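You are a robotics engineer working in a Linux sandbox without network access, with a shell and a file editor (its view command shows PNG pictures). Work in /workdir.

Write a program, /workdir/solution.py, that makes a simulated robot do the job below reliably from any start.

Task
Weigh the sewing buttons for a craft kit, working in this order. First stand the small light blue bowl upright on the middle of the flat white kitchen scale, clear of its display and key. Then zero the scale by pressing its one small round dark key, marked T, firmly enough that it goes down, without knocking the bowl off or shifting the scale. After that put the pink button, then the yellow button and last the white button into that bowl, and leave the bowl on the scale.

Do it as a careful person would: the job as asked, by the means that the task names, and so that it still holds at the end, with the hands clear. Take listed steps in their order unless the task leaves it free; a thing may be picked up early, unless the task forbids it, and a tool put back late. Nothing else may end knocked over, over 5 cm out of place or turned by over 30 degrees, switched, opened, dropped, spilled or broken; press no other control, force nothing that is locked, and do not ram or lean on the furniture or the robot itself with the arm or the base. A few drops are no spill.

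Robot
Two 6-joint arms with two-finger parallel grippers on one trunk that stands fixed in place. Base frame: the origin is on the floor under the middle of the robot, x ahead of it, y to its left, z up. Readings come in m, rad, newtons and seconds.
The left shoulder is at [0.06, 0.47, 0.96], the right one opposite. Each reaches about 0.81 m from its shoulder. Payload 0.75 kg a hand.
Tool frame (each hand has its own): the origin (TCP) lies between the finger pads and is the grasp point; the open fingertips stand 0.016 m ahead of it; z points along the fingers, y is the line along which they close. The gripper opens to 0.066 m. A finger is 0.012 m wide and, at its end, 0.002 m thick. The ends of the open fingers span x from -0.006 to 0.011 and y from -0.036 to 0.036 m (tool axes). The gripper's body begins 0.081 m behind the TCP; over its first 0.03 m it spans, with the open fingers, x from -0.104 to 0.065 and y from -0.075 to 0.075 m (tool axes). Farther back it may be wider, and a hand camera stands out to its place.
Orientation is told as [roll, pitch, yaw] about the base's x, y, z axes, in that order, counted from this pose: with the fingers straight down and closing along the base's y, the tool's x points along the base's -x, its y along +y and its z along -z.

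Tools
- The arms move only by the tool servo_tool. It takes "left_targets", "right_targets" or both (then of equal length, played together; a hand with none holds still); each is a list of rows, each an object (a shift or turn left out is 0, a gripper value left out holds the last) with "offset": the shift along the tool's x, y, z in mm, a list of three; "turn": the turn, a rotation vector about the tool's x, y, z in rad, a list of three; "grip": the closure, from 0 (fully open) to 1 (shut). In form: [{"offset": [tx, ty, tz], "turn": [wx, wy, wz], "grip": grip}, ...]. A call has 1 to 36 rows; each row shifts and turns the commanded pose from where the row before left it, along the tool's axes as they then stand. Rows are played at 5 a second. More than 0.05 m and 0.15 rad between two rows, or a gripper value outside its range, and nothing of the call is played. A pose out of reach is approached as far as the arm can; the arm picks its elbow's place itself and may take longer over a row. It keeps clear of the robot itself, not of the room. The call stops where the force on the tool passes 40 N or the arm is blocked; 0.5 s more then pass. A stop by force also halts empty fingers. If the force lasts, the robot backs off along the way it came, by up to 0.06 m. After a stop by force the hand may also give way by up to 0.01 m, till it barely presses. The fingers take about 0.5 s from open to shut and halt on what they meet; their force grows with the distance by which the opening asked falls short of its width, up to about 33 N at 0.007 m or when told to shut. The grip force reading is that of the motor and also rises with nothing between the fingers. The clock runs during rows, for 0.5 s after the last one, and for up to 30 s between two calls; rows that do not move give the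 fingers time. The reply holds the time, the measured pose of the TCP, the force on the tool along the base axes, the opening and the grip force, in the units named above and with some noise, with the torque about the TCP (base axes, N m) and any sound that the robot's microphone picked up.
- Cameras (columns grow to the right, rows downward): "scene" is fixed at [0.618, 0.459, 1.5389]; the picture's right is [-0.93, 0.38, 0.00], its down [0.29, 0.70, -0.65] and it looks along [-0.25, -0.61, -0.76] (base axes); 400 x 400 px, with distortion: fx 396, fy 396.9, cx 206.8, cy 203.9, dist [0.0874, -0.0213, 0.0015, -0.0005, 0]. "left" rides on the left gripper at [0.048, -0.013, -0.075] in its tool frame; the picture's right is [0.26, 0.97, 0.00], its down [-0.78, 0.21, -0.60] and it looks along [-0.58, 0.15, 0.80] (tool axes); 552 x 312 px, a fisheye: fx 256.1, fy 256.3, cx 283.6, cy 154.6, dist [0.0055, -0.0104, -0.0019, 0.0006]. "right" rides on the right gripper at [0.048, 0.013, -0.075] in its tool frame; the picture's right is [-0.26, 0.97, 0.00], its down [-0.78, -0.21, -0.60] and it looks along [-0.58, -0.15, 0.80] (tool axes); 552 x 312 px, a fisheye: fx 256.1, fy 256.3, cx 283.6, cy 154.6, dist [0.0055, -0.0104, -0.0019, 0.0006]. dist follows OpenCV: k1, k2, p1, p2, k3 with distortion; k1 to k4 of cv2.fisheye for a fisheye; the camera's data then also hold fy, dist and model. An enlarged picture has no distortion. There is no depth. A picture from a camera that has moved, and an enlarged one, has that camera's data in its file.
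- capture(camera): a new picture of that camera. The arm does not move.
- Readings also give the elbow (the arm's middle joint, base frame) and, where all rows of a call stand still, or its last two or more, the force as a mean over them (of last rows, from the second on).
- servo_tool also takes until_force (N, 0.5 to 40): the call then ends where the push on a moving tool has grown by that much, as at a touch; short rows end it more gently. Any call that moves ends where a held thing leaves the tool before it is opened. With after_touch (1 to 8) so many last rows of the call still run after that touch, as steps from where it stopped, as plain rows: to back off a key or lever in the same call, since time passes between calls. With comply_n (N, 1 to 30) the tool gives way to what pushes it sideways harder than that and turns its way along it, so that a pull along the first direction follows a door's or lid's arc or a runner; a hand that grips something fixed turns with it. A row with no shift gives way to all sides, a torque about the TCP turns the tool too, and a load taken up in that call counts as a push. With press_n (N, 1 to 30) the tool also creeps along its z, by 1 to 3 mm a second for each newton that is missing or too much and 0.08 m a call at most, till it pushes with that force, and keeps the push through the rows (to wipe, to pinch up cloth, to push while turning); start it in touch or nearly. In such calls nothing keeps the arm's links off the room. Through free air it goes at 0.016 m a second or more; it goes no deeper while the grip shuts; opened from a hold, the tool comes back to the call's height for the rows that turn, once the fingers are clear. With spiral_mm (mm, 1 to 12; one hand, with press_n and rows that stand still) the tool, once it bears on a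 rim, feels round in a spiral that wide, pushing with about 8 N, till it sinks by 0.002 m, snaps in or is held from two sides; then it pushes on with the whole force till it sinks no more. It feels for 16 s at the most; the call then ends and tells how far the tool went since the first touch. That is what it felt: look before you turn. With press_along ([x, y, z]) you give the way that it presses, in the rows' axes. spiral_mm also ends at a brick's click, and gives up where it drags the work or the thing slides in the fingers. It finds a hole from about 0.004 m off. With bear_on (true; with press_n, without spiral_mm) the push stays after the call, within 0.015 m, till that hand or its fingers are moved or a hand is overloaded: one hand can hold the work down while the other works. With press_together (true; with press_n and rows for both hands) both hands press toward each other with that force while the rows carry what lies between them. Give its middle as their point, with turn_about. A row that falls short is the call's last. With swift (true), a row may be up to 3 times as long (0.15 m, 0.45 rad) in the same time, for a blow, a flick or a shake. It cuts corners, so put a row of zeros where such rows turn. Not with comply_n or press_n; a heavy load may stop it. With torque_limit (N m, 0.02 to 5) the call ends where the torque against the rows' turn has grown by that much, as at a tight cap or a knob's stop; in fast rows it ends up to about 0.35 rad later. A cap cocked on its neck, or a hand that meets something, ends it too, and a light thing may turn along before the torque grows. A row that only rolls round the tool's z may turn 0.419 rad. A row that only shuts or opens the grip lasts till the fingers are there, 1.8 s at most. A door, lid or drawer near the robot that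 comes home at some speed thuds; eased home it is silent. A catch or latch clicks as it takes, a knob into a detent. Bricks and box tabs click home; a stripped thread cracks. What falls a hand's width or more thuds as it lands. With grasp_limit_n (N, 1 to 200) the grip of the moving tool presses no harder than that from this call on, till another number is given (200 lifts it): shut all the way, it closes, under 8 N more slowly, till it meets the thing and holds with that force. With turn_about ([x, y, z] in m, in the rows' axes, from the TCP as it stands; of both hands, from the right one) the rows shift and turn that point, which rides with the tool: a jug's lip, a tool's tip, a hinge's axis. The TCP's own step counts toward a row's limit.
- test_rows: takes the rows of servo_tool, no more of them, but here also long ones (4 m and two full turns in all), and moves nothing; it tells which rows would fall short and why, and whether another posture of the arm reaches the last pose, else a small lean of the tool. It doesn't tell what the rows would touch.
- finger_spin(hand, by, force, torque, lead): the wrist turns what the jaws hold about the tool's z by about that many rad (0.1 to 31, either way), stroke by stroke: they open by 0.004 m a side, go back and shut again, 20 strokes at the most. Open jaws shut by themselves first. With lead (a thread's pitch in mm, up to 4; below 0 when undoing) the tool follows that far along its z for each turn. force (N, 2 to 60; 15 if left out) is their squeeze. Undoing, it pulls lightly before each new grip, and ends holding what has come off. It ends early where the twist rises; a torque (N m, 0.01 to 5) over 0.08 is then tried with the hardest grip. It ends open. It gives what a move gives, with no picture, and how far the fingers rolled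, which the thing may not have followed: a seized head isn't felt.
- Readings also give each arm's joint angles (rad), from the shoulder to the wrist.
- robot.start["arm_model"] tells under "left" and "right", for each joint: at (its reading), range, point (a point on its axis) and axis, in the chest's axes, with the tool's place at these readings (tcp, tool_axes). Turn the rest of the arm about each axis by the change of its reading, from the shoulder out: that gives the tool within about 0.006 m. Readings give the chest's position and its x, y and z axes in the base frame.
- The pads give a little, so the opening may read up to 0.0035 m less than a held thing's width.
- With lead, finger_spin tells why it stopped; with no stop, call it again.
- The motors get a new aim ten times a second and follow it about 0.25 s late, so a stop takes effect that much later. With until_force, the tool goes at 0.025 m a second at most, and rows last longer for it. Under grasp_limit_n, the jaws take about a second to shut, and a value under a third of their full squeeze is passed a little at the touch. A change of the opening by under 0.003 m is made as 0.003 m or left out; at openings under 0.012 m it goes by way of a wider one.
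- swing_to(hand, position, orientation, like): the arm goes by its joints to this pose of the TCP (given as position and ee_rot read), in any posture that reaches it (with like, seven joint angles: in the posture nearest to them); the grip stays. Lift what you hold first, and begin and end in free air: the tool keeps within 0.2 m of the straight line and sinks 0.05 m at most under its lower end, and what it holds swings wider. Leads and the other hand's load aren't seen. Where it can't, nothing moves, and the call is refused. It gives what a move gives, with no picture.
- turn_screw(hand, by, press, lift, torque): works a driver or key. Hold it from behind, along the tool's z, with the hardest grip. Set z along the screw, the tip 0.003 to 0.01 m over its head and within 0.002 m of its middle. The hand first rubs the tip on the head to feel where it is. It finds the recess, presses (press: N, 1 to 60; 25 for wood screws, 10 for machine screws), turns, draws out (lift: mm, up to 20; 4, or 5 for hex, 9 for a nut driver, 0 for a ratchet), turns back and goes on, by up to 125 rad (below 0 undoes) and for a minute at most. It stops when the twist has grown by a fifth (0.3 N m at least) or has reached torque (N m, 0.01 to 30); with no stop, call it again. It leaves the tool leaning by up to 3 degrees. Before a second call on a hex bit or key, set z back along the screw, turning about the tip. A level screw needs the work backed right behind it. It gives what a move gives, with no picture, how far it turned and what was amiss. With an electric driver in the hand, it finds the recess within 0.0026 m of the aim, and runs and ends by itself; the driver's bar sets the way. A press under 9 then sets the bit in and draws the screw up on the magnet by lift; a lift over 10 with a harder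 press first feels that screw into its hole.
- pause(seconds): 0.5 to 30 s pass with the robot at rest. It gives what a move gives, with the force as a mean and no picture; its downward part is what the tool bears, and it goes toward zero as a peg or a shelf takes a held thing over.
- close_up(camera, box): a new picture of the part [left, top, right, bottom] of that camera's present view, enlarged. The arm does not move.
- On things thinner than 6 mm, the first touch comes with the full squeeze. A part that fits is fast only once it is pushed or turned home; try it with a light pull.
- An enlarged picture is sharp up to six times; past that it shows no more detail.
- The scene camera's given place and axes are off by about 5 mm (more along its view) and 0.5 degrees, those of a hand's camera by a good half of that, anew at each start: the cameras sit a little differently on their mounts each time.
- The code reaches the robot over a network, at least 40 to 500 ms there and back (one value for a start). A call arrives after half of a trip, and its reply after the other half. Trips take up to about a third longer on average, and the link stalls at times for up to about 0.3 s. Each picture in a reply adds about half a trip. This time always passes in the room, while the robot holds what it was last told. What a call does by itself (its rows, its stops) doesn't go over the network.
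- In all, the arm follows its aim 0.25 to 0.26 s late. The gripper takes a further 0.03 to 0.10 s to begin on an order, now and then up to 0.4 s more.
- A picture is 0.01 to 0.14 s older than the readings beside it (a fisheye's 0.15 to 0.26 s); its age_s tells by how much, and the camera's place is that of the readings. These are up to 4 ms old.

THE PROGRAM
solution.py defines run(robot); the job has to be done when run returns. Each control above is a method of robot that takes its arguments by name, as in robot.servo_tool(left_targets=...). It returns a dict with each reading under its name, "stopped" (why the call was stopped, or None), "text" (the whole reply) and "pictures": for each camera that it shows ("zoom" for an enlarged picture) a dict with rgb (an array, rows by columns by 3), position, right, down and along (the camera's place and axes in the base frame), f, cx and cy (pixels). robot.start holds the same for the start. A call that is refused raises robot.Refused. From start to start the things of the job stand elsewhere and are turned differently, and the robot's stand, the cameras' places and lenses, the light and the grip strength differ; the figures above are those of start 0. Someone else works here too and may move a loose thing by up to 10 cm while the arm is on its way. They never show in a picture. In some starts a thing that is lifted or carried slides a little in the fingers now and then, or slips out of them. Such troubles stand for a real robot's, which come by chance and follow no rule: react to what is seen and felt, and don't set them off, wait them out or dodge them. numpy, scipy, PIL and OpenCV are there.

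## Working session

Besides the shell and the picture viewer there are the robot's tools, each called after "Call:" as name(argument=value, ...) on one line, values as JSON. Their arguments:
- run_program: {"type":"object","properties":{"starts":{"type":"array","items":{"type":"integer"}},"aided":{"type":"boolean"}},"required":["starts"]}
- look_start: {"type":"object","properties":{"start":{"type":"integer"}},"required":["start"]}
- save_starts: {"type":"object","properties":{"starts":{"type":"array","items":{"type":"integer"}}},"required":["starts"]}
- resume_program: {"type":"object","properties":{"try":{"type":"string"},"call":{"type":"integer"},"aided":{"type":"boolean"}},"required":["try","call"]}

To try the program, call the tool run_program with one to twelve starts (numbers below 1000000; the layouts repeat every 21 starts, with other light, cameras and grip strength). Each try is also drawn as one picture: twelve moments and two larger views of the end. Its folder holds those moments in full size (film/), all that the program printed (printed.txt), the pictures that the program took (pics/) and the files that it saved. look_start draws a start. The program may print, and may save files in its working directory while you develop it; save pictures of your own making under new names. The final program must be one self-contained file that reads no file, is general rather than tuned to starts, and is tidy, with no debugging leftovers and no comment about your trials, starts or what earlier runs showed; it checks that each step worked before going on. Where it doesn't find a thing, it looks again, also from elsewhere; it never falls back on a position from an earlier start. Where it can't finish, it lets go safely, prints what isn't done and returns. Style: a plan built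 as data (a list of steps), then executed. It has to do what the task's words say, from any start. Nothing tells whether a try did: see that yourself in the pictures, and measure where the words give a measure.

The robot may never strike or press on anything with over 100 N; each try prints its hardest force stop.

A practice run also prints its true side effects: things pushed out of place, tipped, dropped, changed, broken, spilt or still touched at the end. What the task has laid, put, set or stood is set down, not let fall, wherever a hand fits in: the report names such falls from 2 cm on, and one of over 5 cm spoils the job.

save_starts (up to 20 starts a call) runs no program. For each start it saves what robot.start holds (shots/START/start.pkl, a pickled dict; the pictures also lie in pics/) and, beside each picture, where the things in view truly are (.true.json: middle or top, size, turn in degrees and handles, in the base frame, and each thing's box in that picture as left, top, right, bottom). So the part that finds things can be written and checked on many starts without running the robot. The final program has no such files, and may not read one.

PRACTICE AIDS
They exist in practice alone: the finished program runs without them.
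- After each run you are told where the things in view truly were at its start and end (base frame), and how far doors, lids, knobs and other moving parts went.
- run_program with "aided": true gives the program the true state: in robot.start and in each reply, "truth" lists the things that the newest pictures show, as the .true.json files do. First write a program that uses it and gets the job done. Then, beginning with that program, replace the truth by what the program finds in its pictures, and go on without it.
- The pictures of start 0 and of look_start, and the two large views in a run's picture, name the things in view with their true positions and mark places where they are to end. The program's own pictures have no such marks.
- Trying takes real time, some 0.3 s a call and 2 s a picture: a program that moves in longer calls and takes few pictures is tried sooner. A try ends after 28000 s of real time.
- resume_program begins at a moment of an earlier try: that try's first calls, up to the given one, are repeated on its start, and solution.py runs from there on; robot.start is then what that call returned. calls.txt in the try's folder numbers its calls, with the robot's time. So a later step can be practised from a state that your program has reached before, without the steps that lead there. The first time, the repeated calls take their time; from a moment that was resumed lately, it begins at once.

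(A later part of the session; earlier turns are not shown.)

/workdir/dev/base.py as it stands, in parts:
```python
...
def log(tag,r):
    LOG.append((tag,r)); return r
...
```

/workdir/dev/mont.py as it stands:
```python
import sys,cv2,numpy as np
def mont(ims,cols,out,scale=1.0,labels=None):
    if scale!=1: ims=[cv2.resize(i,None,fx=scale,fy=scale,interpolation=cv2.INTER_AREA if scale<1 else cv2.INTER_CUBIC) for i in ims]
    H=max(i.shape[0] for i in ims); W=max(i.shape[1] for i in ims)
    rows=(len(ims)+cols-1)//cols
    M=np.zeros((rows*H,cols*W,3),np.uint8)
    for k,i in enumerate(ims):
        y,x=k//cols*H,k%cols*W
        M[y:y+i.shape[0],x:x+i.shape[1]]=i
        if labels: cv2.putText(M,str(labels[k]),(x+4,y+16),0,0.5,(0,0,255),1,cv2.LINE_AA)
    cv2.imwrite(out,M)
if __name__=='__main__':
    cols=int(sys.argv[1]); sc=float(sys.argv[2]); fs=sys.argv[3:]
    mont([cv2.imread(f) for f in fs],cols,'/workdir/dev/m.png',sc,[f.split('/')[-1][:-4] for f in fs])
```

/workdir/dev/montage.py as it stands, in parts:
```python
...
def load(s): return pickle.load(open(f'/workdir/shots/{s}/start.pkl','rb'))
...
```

Call:
run_program(starts=[0,1,12], aided=true)

```text
start 0: the program ran to its end; ended at 47 s after 43 calls; force stops 0; side effects: none; picture: runs/004_start0/film.png
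truly, at the start (base frame, m): small bowl middle [0.646, -0.189, 0.783], turned -65.0 degrees; kitchen scale pan top [0.529, -0.037, 0.778], turned -45.0 degrees; kitchen scale tare button middle [0.494, -0.149, 0.779], slid to -0.0 (shut 0.0, open 0.002); button middle [0.436, 0.123, 0.762], turned 42.0 degrees; button middle [0.386, 0.139, 0.762], turned 178.0 degrees; button middle [0.446, 0.04, 0.762], turned -135.0 degrees; kitchen scale middle [0.516, -0.049, 0.769], turned -45.0 degrees; light green florist tape middle [0.53, 0.248, 0.766], turned -45.0 degrees
truly, at the end (base frame, m): small bowl middle [0.646, -0.189, 0.783], turned -65.0 degrees; kitchen scale pan top [0.529, -0.037, 0.778], turned -45.0 degrees; kitchen scale tare button middle [0.494, -0.149, 0.779], slid to -0.0 (shut 0.0, open 0.002); button middle [0.436, 0.123, 0.762], turned 42.0 degrees; button middle [0.386, 0.139, 0.762], turned 178.0 degrees; button middle [0.446, 0.04, 0.762], turned -135.0 degrees; kitchen scale middle [0.516, -0.049, 0.769], turned -45.0 degrees; crepe petal middle [0.718, 0.049, 0.761], its own corners [[0.709, 0.022, 0.762], [0.742, 0.046, 0.762], [0.72, 0.073, 0.762], [0.69, 0.046, 0.761]], 100% lying open; crepe petal middle [0.737, -0.024, 0.761], its own corners [[0.745, -0.051, 0.762], [0.759, -0.013, 0.762], [0.725, -0.003, 0.762], [0.715, -0.042, 0.762]], 100% lying open; crepe leaf middle [0.689, 0.124, 0.762], its own corners [[0.669, 0.084, 0.763], [0.721, 0.137, 0.764], [0.7, 0.156, 0.763], [0.651, 0.101, 0.763]], 100% lying open; crepe leaf middle [0.654, 0.159, 0.762], its own corners [[0.63, 0.121, 0.763], [0.686, 0.17, 0.764], [0.667, 0.191, 0.763], [0.614, 0.14, 0.763]], 100% lying open; light green florist tape middle [0.53, 0.248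, 0.766], turned -45.0 degrees; florist wire middle [0.641, 0.222, 0.761]; crepe petal middle [0.803, -0.056, 0.762], its own corners [[0.803, -0.084, 0.762], [0.827, -0.052, 0.761], [0.798, -0.033, 0.761], [0.777, -0.067, 0.762]], 100% lying open; florist wire middle [0.626, 0.236, 0.761]; florist wire middle [0.612, 0.251, 0.761]
truly, parts that move: kitchen scale tare button slides from 0 (shut) to 2 (open) mm: -0 at the start, -0 to -0 on the way, -0 at the end
r [3.4 0.5 0.4] [-0.2  0.1  0.3] [-6.6, 7.5, 1.2] None [0.817, 0.922, 0.0, 0.63, 0.003, 1.59, -0.002]
left [0.436 0.123 0.9  ] 0 0 err [ -2.8  -1.6 -16.9] [ 1.4  1.7 -0.4] [17.0, -16.4, -1.6] None [0.75, 0.651, 0.0, 1.189, 0.002, 1.34, -0.002]
left [0.436 0.123 0.82 ] 0 0 err [ 4.4 -3.3 21.8] [-1.7 -1.8  0.1] [0.0, 0.0, 4.5] None [0.744, 0.667, 0.0, 1.306, -0.002, 1.126, 0.002]
left [0.436 0.123 0.82 ] 25 0 err [ -2.1   4.1 -18.7] [1.7 1.5 0.1] [12.6, -10.1, -7.4] None [0.744, 0.546, 0.0, 1.754, -0.007, 0.445, 0.002]
left [0.436 0.123 0.85 ] 0 35 err [-0.6 -1.8 15.9] [-1.4 -1.5 -0.6] [-13.9, 12.2, 0.0] None [0.749, 0.623, 0.0, 1.299, 0.0, 1.183, 0.602]
left [0.436 0.123 0.85 ] 0 -35 err [0.9 0.9 0.4] [-0.   0.1  0.7] [-9.8, 8.9, 2.6] None [0.742, 0.667, 0.0, 1.274, 0.002, 1.203, -0.602]
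left [0.386 0.139 0.84 ] 0 0 err [ -0.1   3.6 -14.7] [ 1.4  1.5 -0.3] [13.3, -12.7, -4.8] None [0.787, 0.571, 0.0, 1.543, 0.002, 1.063, -0.014]
left [0.446 0.04  0.84 ] 0 0 err [ 1.7 -2.2 16.9] [-1.3 -1.5  0.2] [-17.0, 19.9, -1.1] None [0.841, 0.929, 0.0, 0.761, -0.005, 1.419, 0.005]
left [ 0.529 -0.037  0.9  ] 32 0 err [-3.4 -0.6 -1.7] [ 0.5  0.3 -0.3] [-17.0, 17.7, 0.4] None [0.829, 1.002, 0.0, 0.576, -0.002, 1.016, -0.002]
left [ 0.529 -0.037  0.84 ] 32 0 err [ 2.5 -2.   5.8] [-0.4 -0.3  0. ] [4.0, -4.3, 4.9] None [0.824, 1.047, 0.0, 0.672, 0.0, 0.855, -0.002]
left [0.35 0.3  1.  ] 0 0 err [  0.9  -1.5 -11. ] [-0.4  0.6  0.2] [11.8, -7.4, 0.0] None [0.525, -0.038, 0.0, 1.855, 0.012, 1.33, -0.003]
right [ 0.45 -0.2   0.98] 0 0 err [ 2.1 -3.  -0.9] [-0.9 -0.5 -0.6] [-15.0, -10.8, -5.1] None [0.606, 0.419, 0.0, 1.257, -0.017, 1.47, 0.01]
right [ 0.494 -0.149  0.9  ] 10 0 err [-0.7 -0.9 -1. ] [-0.7  0.6  0. ] [-12.9, -11.5, -0.7] None [0.637, 0.597, 0.0, 1.239, -0.003, 1.148, 0.0]
right [ 0.494 -0.149  0.83 ] 10 0 err [3.1 4.1 4.4] [ 0.5 -0.6  0. ] [3.0, 2.5, 6.0] None [0.639, 0.679, 0.0, 1.323, 0.002, 0.951, 0.002]
right [ 0.601 -0.211  0.92 ] 25 0 err [ -7.5   0.4 -29.7] [-1.2  2.6  0.4] [0.8, 0.5, -7.3] None [0.452, 0.66, 0.0, 1.199, 0.003, 0.899, -0.005]
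right [ 0.601 -0.211  0.85 ] 25 0 err [ 8.5  2.6 31.1] [ 1.6 -2.8 -0.1] [3.6, 3.4, 6.0] None [0.443, 0.667, 0.0, 1.251, 0.007, 0.735, -0.007]
right [ 0.529 -0.037  0.92 ] 28 0 err [-0.3 -4.2 -7.2] [-0.4  0.3 -0.2] [-17.7, -17.1, -2.7] None [0.742, 0.745, 0.0, 0.993, -0.003, 0.925, 0.0]
right [ 0.529 -0.037  0.84 ] 28 0 err [2.5 0.8 5.1] [ 0.1 -0.5  0.1] [2.9, 2.3, 5.2] None [0.745, 0.833, 0.0, 1.068, -0.005, 0.747, 0.0]

start 1: the program ran to its end; ended at 44 s after 43 calls; force stops 0; side effects: none; picture: runs/004_start1/film.png
truly, at the start (base frame, m): small bowl middle [0.615, -0.138, 0.783], turned -93.0 degrees; kitchen scale pan top [0.529, 0.034, 0.778], turned -45.0 degrees; kitchen scale tare button middle [0.494, -0.078, 0.779], slid to -0.0 (shut 0.0, open 0.002); button middle [0.407, 0.21, 0.762], turned -47.0 degrees; button middle [0.382, 0.119, 0.762], turned 20.0 degrees; button middle [0.344, 0.059, 0.762], turned 177.0 degrees; kitchen scale middle [0.516, 0.021, 0.769], turned -45.0 degrees; light green florist tape middle [0.53, 0.318, 0.766], turned -45.0 degrees
truly, at the end (base frame, m): small bowl middle [0.615, -0.138, 0.783], turned -93.0 degrees; kitchen scale pan top [0.529, 0.034, 0.778], turned -45.0 degrees; kitchen scale tare button middle [0.494, -0.078, 0.779], slid to -0.0 (shut 0.0, open 0.002); button middle [0.407, 0.21, 0.762], turned -47.0 degrees; button middle [0.382, 0.119, 0.762], turned 20.0 degrees; kitchen scale middle [0.516, 0.021, 0.769], turned -45.0 degrees; crepe petal middle [0.718, 0.12, 0.761], its own corners [[0.709, 0.093, 0.762], [0.742, 0.117, 0.762], [0.72, 0.144, 0.762], [0.69, 0.117, 0.761]], 100% lying open; crepe petal middle [0.737, 0.047, 0.761], its own corners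 [[0.745, 0.02, 0.762], [0.759, 0.058, 0.762], [0.725, 0.068, 0.762], [0.715, 0.029, 0.762]], 100% lying open; crepe leaf middle [0.689, 0.195, 0.762], its own corners [[0.669, 0.155, 0.763], [0.721, 0.208, 0.764], [0.7, 0.227, 0.763], [0.651, 0.172, 0.763]], 100% lying open; crepe leaf middle [0.654, 0.23, 0.762], its own corners [[0.63, 0.192, 0.763], [0.686, 0.24, 0.764], [0.667, 0.261, 0.763], [0.614, 0.211, 0.763]], 100% lying open; crepe petal middle [0.803, 0.014, 0.762], its own corners [[0.803, -0.014, 0.762], [0.827, 0.019, 0.761], [0.798, 0.038, 0.761], [0.777, 0.004, 0.762]], 100% lying open; florist wire middle [0.641, 0.292, 0.761]; light green florist tape middle [0.53, 0.318, 0.766], turned -45.0 degrees; florist wire middle [0.626, 0.307, 0.761]; florist wire middle [0.611, 0.322, 0.761]; crepe petal middle [0.818, 0.12, 0.761], its own corners [[0.815, 0.091, 0.762], [0.843, 0.121, 0.762], [0.815, 0.144, 0.762], [0.791, 0.112, 0.761]], 100% lying open
truly, parts that move: kitchen scale tare button slides from 0 (shut) to 2 (open) mm: -0 at the start, -0 to -0 on the way, -0 at the end
.9 ] 0 0 err [ 2.6  0.5 -0.2] [-0.1  0.1  0.4] [-21.8, 23.8, -5.0] None [0.819, 0.918, 0.0, 0.637, 0.003, 1.587, 0.002]
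left [0.407 0.21  0.9  ] 0 0 err [ -1.5  -2.2 -14.9] [ 1.2  1.3 -0.3] [15.1, -13.1, -2.5] None [0.651, 0.393, 0.0, 1.627, -0.003, 1.155, 0.003]
left [0.407 0.21  0.82 ] 0 0 err [ 4.6 -2.1 18. ] [-1.4 -1.9 -0.1] [0.9, -2.1, 5.6] None [0.641, 0.44, 0.0, 1.726, 0.0, 0.934, -0.005]
left [0.407 0.21  0.82 ] 25 0 err [ -3.2   4.  -15.3] [1.2 1.6 0.3] [12.2, -8.2, -7.5] None [0.641, 0.356, 0.0, 2.1, -0.002, 0.286, 0.002]
left [0.407 0.21  0.85 ] 0 35 err [-0.7 -0.9 12.5] [-1.  -1.5 -0.5] [-12.9, 9.2, 1.1] None [0.646, 0.389, 0.0, 1.716, 0.0, 1.005, 0.604]
left [0.407 0.21  0.85 ] 0 -35 err [1.5 0.3 1. ] [-0.1  0.1  0.3] [-10.7, 7.8, 0.7] None [0.639, 0.429, 0.0, 1.693, 0.003, 1.019, -0.611]
left [0.382 0.119 0.84 ] 0 0 err [ 0.   0.8 -0.7] [ 0.3  0.2 -0.3] [-12.1, 14.4, 1.0] None [0.827, 0.571, 0.0, 1.491, -0.002, 1.086, -0.005]
left [0.344 0.059 0.84 ] 0 0 err [ 0.4 -0.1 -2.2] [ 0.1 -0.2  0.4] [-9.4, 14.9, 1.0] None [0.967, 0.646, 0.0, 1.361, -0.003, 1.136, 0.007]
left [0.529 0.034 0.9  ] 32 0 err [-1.4  1.  -2.1] [ 0.4  0.4 -0.4] [-14.7, 13.4, 1.4] None [0.749, 0.731, 0.0, 1.093, 0.005, 0.771, -0.012]
left [0.529 0.034 0.84 ] 32 0 err [ 3.7 -2.9  6.8] [-0.4 -0.3  0.1] [2.4, -2.4, 5.5] None [0.749, 0.808, 0.0, 1.134, 0.002, 0.632, -0.002]
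left [0.35 0.3  1.  ] 0 0 err [ -0.2  -0.9 -11. ] [0.1 0.9 0.1] [13.3, -7.5, 0.0] None [0.529, -0.037, 0.0, 1.854, 0.007, 1.34, -0.003]
right [ 0.45 -0.2   0.98] 0 0 err [ 0.6  0.3 -2.7] [-0.8 -0.5 -0.6] [-14.9, -11.6, -4.5] None [0.613, 0.421, 0.0, 1.258, -0.016, 1.464, 0.017]
right [ 0.494 -0.078  0.9  ] 10 0 err [-1.6 -0.1  0.7] [-0.8  0.3  0.1] [-18.0, -15.4, -1.5] None [0.738, 0.78, 0.0, 0.902, -0.007, 1.299, 0.002]
right [ 0.494 -0.078  0.83 ] 10 0 err [1.9 3.2 3.9] [ 0.3 -0.7  0.4] [1.9, 3.0, 4.6] None [0.738, 0.843, 0.0, 1.014, -0.005, 1.1, -0.003]
right [ 0.572 -0.164  0.92 ] 25 0 err [ -1.1  -1.8 -25.8] [-1.   2.3  0.2] [20.5, 13.1, -2.5] None [0.534, 0.656, 0.0, 1.194, 0.012, 0.901, -0.012]
right [ 0.572 -0.164  0.85 ] 25 0 err [ 4.1 -0.5 23.7] [ 1.2 -1.9 -0.4] [3.2, 2.3, 4.6] None [0.534, 0.654, 0.0, 1.292, 0.0, 0.721, 0.002]
right [0.529 0.034 0.92 ] 28 0 err [ 1.1 -7.6 -4.2] [-0.2  0.2 -0.9] [-8.8, -9.2, 0.4] None [0.813, 1.117, 0.0, 0.271, -0.003, 1.271, 0.007]
right [0.529 0.034 0.84 ] 28 0 err [2.2 0.3 2.4] [ 0.1 -0.5  0.2] [3.9, 2.7, 5.1] None [0.82, 1.119, 0.0, 0.515, -0.002, 1.012, -0.007]

start 12: the program ran to its end; ended at 58 s after 43 calls; force stops 0; side effects: none; picture: runs/004_start12/film.png
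truly, at the start (base frame, m): small bowl middle [0.484, -0.177, 0.783], turned -58.0 degrees; kitchen scale pan top [0.448, 0.0, 0.778], turned -90.0 degrees; kitchen scale tare button middle [0.344, -0.055, 0.779], slid to -0.0 (shut 0.0, open 0.002); button middle [0.52, 0.194, 0.762], turned -67.0 degrees; button middle [0.413, 0.185, 0.762], turned 78.0 degrees; button middle [0.369, 0.214, 0.762], turned 97.0 degrees; kitchen scale middle [0.43, 0.0, 0.769], turned -90.0 degrees; crepe petal middle [0.604, -0.138, 0.761], its own corners [[0.591, -0.163, 0.762], [0.627, -0.146, 0.762], [0.61, -0.114, 0.762], [0.576, -0.135, 0.762]], 100% lying open; crepe petal middle [0.628, -0.208, 0.762], its own corners [[0.608, -0.228, 0.762], [0.648, -0.222, 0.761], [0.641, -0.188, 0.761], [0.602, -0.197, 0.762]], 100% lying open; crepe petal middle [0.642, -0.073, 0.761], its own corners [[0.617, -0.086, 0.762], [0.657, -0.092, 0.762], [0.661, -0.057, 0.762], [0.62, -0.055, 0.761]], 100% lying open; crepe petal middle [0.617, -0.268, 0.761], its own corners [[0.591, -0.279, 0.762], [0.631, -0.289, 0.762], [0.637, -0.253, 0.762], [0.596, -0.248, 0.761]], 100% lying open; light green florist tape middle [0.65, 0.2, 0.766], turned -90.0 degrees; crepe leaf middle [0.675, 0.05, 0.762], its own corners [[0.631, 0.04, 0.763], [0.705, 0.034, 0.764], [0.706, 0.063, 0.763], [0.633, 0.065, 0.763]], 100% lying open; crepe leaf middle [0.675, 0.0, 0.762], its own corners [[0.632, -0.014, 0.763], [0.706, -0.013, 0.764], [0.705, 0.015, 0.763], [0.632, 0.011, 0.763]], 100% lying open
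truly, at the end (base frame, m): small bowl middle [0.484, -0.177, 0.783], turned -58.0 degrees; kitchen scale pan top [0.448, 0.0, 0.778], turned -90.0 degrees; kitchen scale tare button middle [0.344, -0.055, 0.779], slid to -0.0 (shut 0.0, open 0.002); button middle [0.52, 0.194, 0.762], turned -67.0 degrees; button middle [0.413, 0.185, 0.762], turned 78.0 degrees; button middle [0.369, 0.214, 0.762], turned 97.0 degrees; kitchen scale middle [0.43, 0.0, 0.769], turned -90.0 degrees; crepe petal middle [0.642, -0.073, 0.761], its own corners [[0.617, -0.086, 0.762], [0.657, -0.092, 0.762], [0.661, -0.057, 0.762], [0.62, -0.055, 0.761]], 100% lying open; crepe petal middle [0.604, -0.138, 0.761], its own corners [[0.591, -0.163, 0.762], [0.627, -0.146, 0.762], [0.61, -0.114, 0.762], [0.576, -0.135, 0.762]], 100% lying open; crepe leaf middle [0.675, 0.0, 0.762], its own corners [[0.632, -0.014, 0.763], [0.706, -0.013, 0.764], [0.705, 0.015, 0.763], [0.632, 0.011, 0.763]], 100% lying open; crepe leaf middle [0.675, 0.05, 0.762], its own corners [[0.631, 0.04, 0.763], [0.705, 0.034, 0.764], [0.706, 0.063, 0.763], [0.633, 0.065, 0.763]], 100% lying open; crepe petal middle [0.628, -0.208, 0.762], its own corners [[0.608, -0.228, 0.762], [0.648, -0.222, 0.761], [0.641, -0.188, 0.761], [0.602, -0.197, 0.762]], 100% lying open; florist wire middle [0.71, 0.103, 0.761]; light green florist tape middle [0.65, 0.2, 0.766], turned -90.0 degrees; florist wire middle [0.71, 0.124, 0.761]; florist wire middle [0.71, 0.145, 0.761]
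truly, parts that move: kitchen scale tare button slides from 0 (shut) to 2 (open) mm: -0 at the start, -0 to -0 on the way, -0 at the end
 0 0 err [ 0.1  2.3 -2. ] [0.  0.2 0.3] [-19.7, 22.8, -3.1] None [0.819, 0.902, 0.0, 0.674, 0.002, 1.569, 0.002]
left [0.52  0.194 0.9  ] 0 0 err [ -0.2   0.4 -18.4] [ 0.7  1.7 -0.2] [24.8, -15.9, -1.0] None [0.538, 0.75, 0.0, 1.014, 0.005, 1.408, -0.009]
left [0.52  0.194 0.82 ] 0 0 err [ 6.2 -3.  24.2] [-1.4 -2.1 -0.3] [4.1, -2.8, 5.6] None [0.539, 0.757, 0.0, 1.129, 0.002, 1.211, -0.009]
left [0.52  0.194 0.82 ] 25 0 err [ -5.4   2.  -22.3] [1.4 2.4 0.1] [16.6, -9.9, -6.6] None [0.545, 0.614, 0.0, 1.634, -0.007, 0.506, 0.012]
left [0.52  0.194 0.85 ] 0 35 err [-0.5 -2.2 19.7] [-1.2 -2.4 -0.1] [-20.4, 11.6, -1.2] None [0.546, 0.703, 0.0, 1.141, -0.003, 1.253, 0.616]
left [0.52  0.194 0.85 ] 0 -35 err [ 0.4  0.  -1.4] [-0.1  0.3  0.4] [-20.5, 10.9, -0.1] None [0.538, 0.763, 0.0, 1.103, 0.005, 1.279, -0.609]
left [0.413 0.185 0.84 ] 0 0 err [  0.5   3.4 -15.1] [ 1.3  1.4 -0.2] [15.5, -11.9, -4.2] None [0.674, 0.543, 0.0, 1.597, -0.003, 1.035, -0.009]
left [0.369 0.214 0.84 ] 0 0 err [ 1.5 -0.3  1.8] [ 0.1 -0.3  0.2] [13.8, -11.3, -4.3] None [0.691, 0.358, 0.0, 1.85, -0.003, 0.932, 0.003]
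left [0.448 0.    0.9  ] 32 0 err [-4.7  1.9 15.8] [-0.5 -1.  -0. ] [-11.5, 14.4, 0.3] None [0.888, 0.572, 0.0, 1.326, -0.016, 0.667, 0.014]
left [0.448 0.    0.84 ] 32 0 err [ 4.  -5.   5.2] [-0.9 -0.6 -0.1] [1.5, -2.2, 7.2] None [0.88, 0.707, 0.0, 1.339, 0.007, 0.52, -0.01]
left [0.35 0.3  1.  ] 0 0 err [ 2.4 -2.3 -8.1] [0.3 1.1 0. ] [12.8, -7.4, -0.9] None [0.529, -0.028, 0.0, 1.833, 0.005, 1.354, -0.003]
right [ 0.45 -0.2   0.98] 0 0 err [-2.7 -0.8 -4.3] [-0.4 -0.1 -0.1] [-14.4, -11.6, -5.5] None [0.609, 0.412, 0.0, 1.278, -0.007, 1.457, 0.005]
right [ 0.344 -0.055  0.9  ] 10 0 err [ 4.  -2.7  4. ] [-0.4  0.1  0.2] [-1.4, -2.5, 3.8] None [0.962, 0.463, 0.0, 1.45, 0.0, 1.063, -0.012]
right [ 0.344 -0.055  0.83 ] 10 0 err [0.1 2.2 0. ] [ 0.  -0.3  0.2] [3.8, 2.8, 6.4] None [0.974, 0.569, 0.0, 1.541, -0.003, 0.853, 0.002]
right [ 0.443 -0.205  0.92 ] 25 0 err [ -4.9  -1.6 -14.7] [-0.9  1.7  0.2] [11.9, 9.8, -2.8] None [0.606, 0.218, 0.0, 1.88, 0.01, 0.641, -0.009]
right [ 0.443 -0.205  0.85 ] 25 0 err [ 3.6  2.6 15.5] [ 1.3 -1.7  0.1] [2.8, 1.3, 5.9] None [0.604, 0.293, 0.0, 1.948, 0.007, 0.428, -0.01]
right [0.448 0.    0.92 ] 28 0 err [ 1.7 -2.9 -5.5] [-0.4  0.5 -0.4] [-12.7, -16.2, -1.9] None [0.876, 0.635, 0.0, 1.185, 0.0, 0.845, 0.002]
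right [0.448 0.    0.84 ] 28 0 err [1.1 2.2 2.8] [ 0. -0. -0.] [3.4, 2.8, 5.5] None [0.881, 0.733, 0.0, 1.265, -0.002, 0.656, 0.003]
```

```bash
cd /workdir; python3 - <<'E'
import pickle,sys,numpy as np,cv2
sys.path.insert(0,'dev')
from mont import mont
L=pickle.load(open('runs/004_start0/log.pkl','rb'))
print(L[1][1].keys()); print(L[1][1]['text'])
ims=[(t,list(r['pictures'].values())[0]['rgb'][...,::-1]) for t,r in L[1:]]
sel=[0,4,10,11,12,13,14,15,16,17]
mont([ims[i][1] for i in sel],3,'dev/m.png',0.8,sel)
f=[]
for s in (0,1,12):
    L=pickle.load(open(f'runs/004_start{s}/log.pkl','rb'))
    f+=[r['pictures']['zoom']['rgb'][...,::-1] for t,r in L if t=='fing']
mont([(255*(i/255.)**0.6).astype(np.uint8) for i in f[:2]+f[4:]],4,'dev/m1.png',0.8)
E
```

```text
dict_keys(['stopped', 'text', 'taken', 'truth', 'pictures'])
taken
```

View /workdir/dev/m.png

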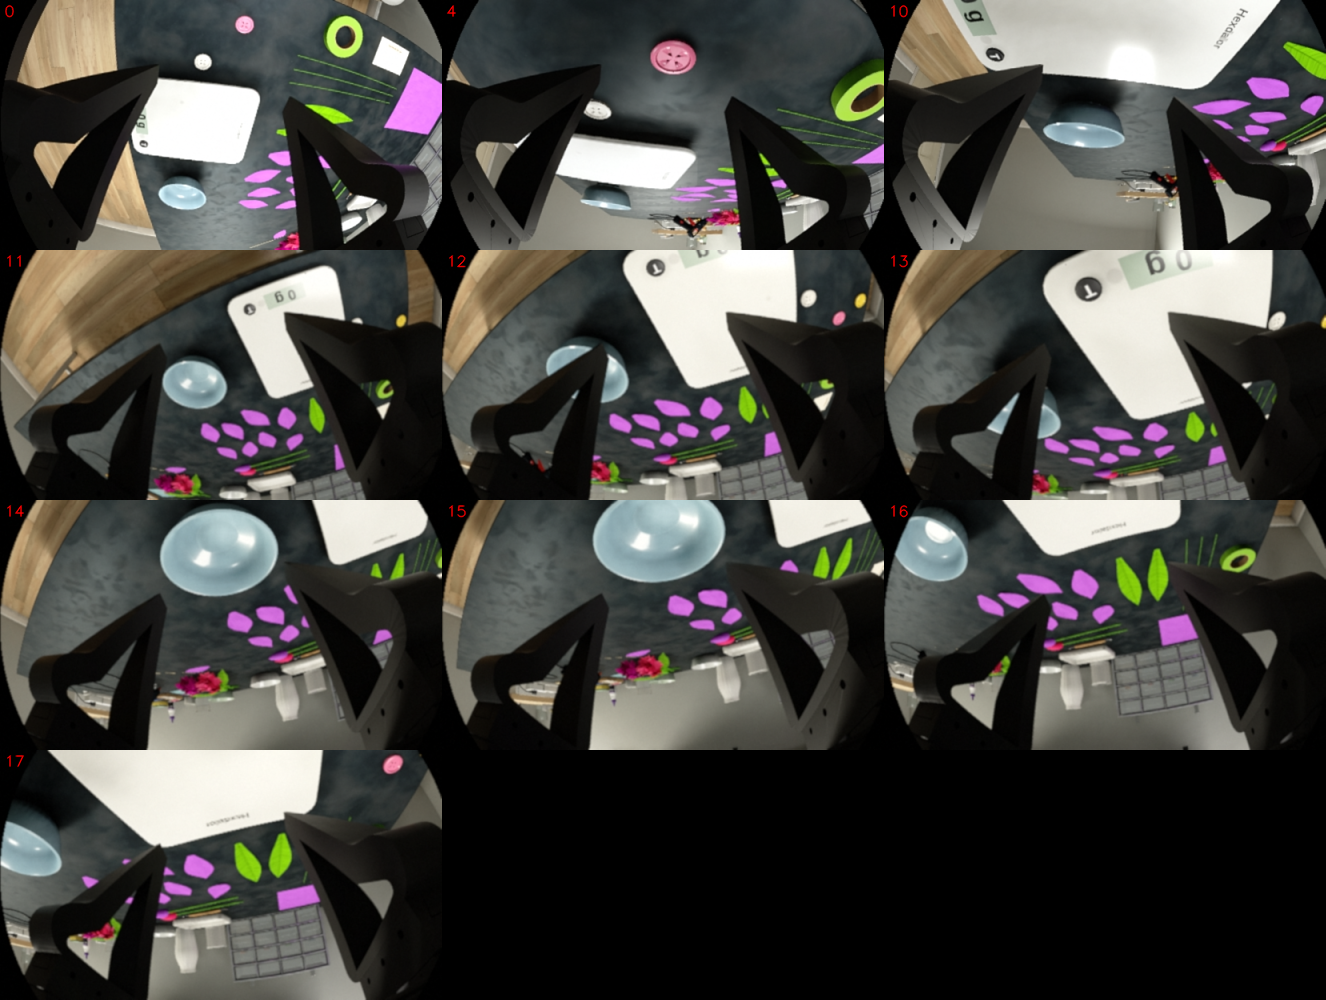

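View /workdir/dev/m1.png

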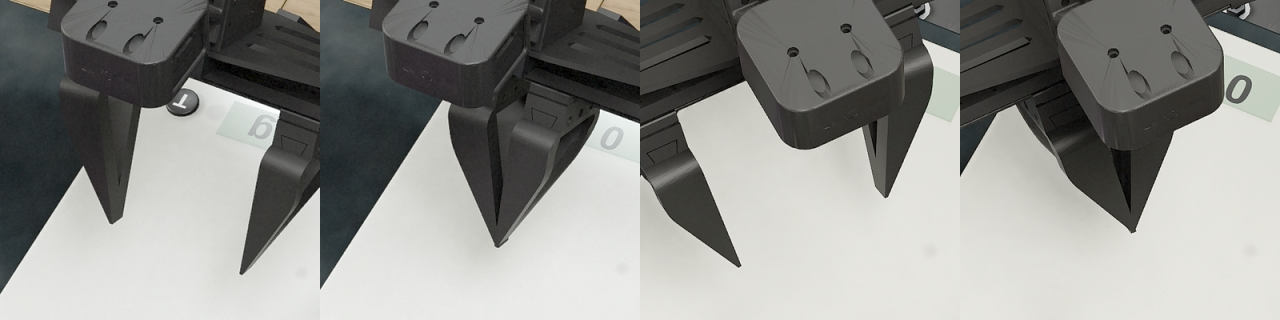

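```bash
cd /workdir; cat > dev/colors.py <<'E'
import json,pickle,numpy as np,cv2,sys
sys.path.insert(0,'dev')
from mont import mont
from collections import defaultdict
C=defaultdict(list); crops=[]
for s in range(40):
    d=pickle.load(open(f'shots/{s}/start.pkl','rb'))
    for c in ('scene','left','right'):
        im=d['pictures'][c]['rgb']; hsv=cv2.cvtColor(im,cv2.COLOR_RGB2HSV)
        k=0
        for t in json.load(open(f'shots/{s}/pics/000_{c}.true.json'))['things']:
            if 'box' not in t: continue
            l,tp,r,b=t['box']; x,y=(l+r)//2,(tp+b)//2
            if not(0<x<im.shape[1] and 0<y<im.shape[0]): continue
            w=max(1,min(r-l,b-tp)//4)
            m=np.median(im[max(0,y-w):y+w+1,max(0,x-w):x+w+1].reshape(-1,3),0).astype(np.uint8)
            h=cv2.cvtColor(m[None,None],cv2.COLOR_RGB2HSV_FULL)[0,0].astype(float); h[0]*=360/256
            n=t['name']
            if n=='button': n+=' white' if h[1]<50 else ' yellow' if 20<h[0]<90 else ' pink'
            if h[2]>80: C[n,c=='scene'].append(h)
for k in sorted(C):
    a=np.array(C[k]); print(k,len(a),'H',np.percentile(a[:,0],[0,10,50,90,100]).round(),'S',np.percentile(a[:,1],[0,10,50,90,100]).round(),'V',np.percentile(a[:,2],[0,10,50,90,100]).round())
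ims=[pickle.load(open(f'shots/{s}/start.pkl','rb'))['pictures']['scene']['rgb'][...,::-1].copy() for s in range(18,38)]
mont(ims,5,'dev/m.png',0.75,list(range(18,38)))
E
python3 dev/colors.py
```

```text
('button pink', False) 49 H [326. 332. 338. 342. 343.] S [ 60.  73.  90.  99. 102.] V [212. 216. 246. 255. 255.]
('button pink', True) 39 H [316. 332. 338. 342. 346.] S [ 67.  83.  95. 105. 110.] V [206. 220. 246. 255. 255.]
('button white', False) 43 H [  0.  32.  45. 114. 225.] S [ 0.  4. 13. 20. 25.] V [183. 206. 236. 255. 255.]
('button white', True) 41 H [ 28.  31.  42.  84. 321.] S [ 3.  5. 15. 27. 46.] V [187. 208. 232. 251. 255.]
('button yellow', False) 50 H [48. 48. 51. 56. 60.] S [ 67. 115. 142. 163. 182.] V [199. 214. 243. 255. 255.]
('button yellow', True) 40 H [46. 48. 50. 54. 62.] S [102. 138. 162. 178. 183.] V [200. 219. 239. 255. 255.]
('crepe leaf', False) 59 H [79. 82. 83. 84. 87.] S [210. 222. 234. 239. 243.] V [178. 187. 208. 227. 237.]
('crepe leaf', True) 52 H [24. 80. 82. 84. 89.] S [ 12. 226. 238. 242. 244.] V [104. 187. 206. 218. 254.]
('crepe petal', False) 22 H [281. 281. 289. 295. 298.] S [114. 120. 126. 136. 138.] V [196. 215. 232. 244. 255.]
('crepe petal', True) 18 H [290. 291. 292. 297. 300.] S [119. 123. 127. 132. 134.] V [199. 217. 238. 244. 247.]
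('florist wire', True) 6 H [120. 121. 157. 191. 191.] S [45. 48. 54. 66. 69.] V [81. 81. 82. 88. 92.]
('gift note', False) 14 H [  0.  13.  54. 112. 120.] S [ 0.  0.  9. 21. 25.] V [224. 229. 253. 255. 255.]
('gift note', True) 11 H [35. 37. 60. 60. 66.] S [ 1.  8. 14. 20. 27.] V [219. 232. 255. 255. 255.]
('kitchen scale', False) 27 H [  0.  18.  60. 172. 229.] S [ 0.  1. 10. 24. 27.] V [ 82. 112. 240. 255. 255.]
('kitchen scale', True) 40 H [  0.  29.  50. 196. 214.] S [ 0.  2.  8. 18. 30.] V [208. 228. 250. 255. 255.]
('kitchen scale tare button', False) 25 H [  0.  20.  38. 194. 240.] S [ 0.  4. 14. 25. 32.] V [ 96. 109. 136. 179. 193.]
('kitchen scale tare button', True) 40 H [  0.  24.  45. 210. 345.] S [ 3.  4.  9. 22. 40.] V [104. 119. 148. 191. 210.]
('light green florist tape', False) 11 H [68. 69. 76. 82. 93.] S [119. 124. 147. 160. 166.] V [ 86.  87. 114. 208. 211.]
('light green florist tape', True) 1 H [72. 72. 72. 72. 72.] S [169. 169. 169. 169. 169.] V [98. 98. 98. 98. 98.]
('small bowl', False) 50 H [180. 186. 193. 197. 204.] S [26. 29. 42. 55. 65.] V [127. 174. 196. 225. 243.]
('small bowl', True) 40 H [172. 183. 193. 198. 201.] S [19. 26. 36. 52. 75.] V [172. 188. 205. 220. 254.]
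```

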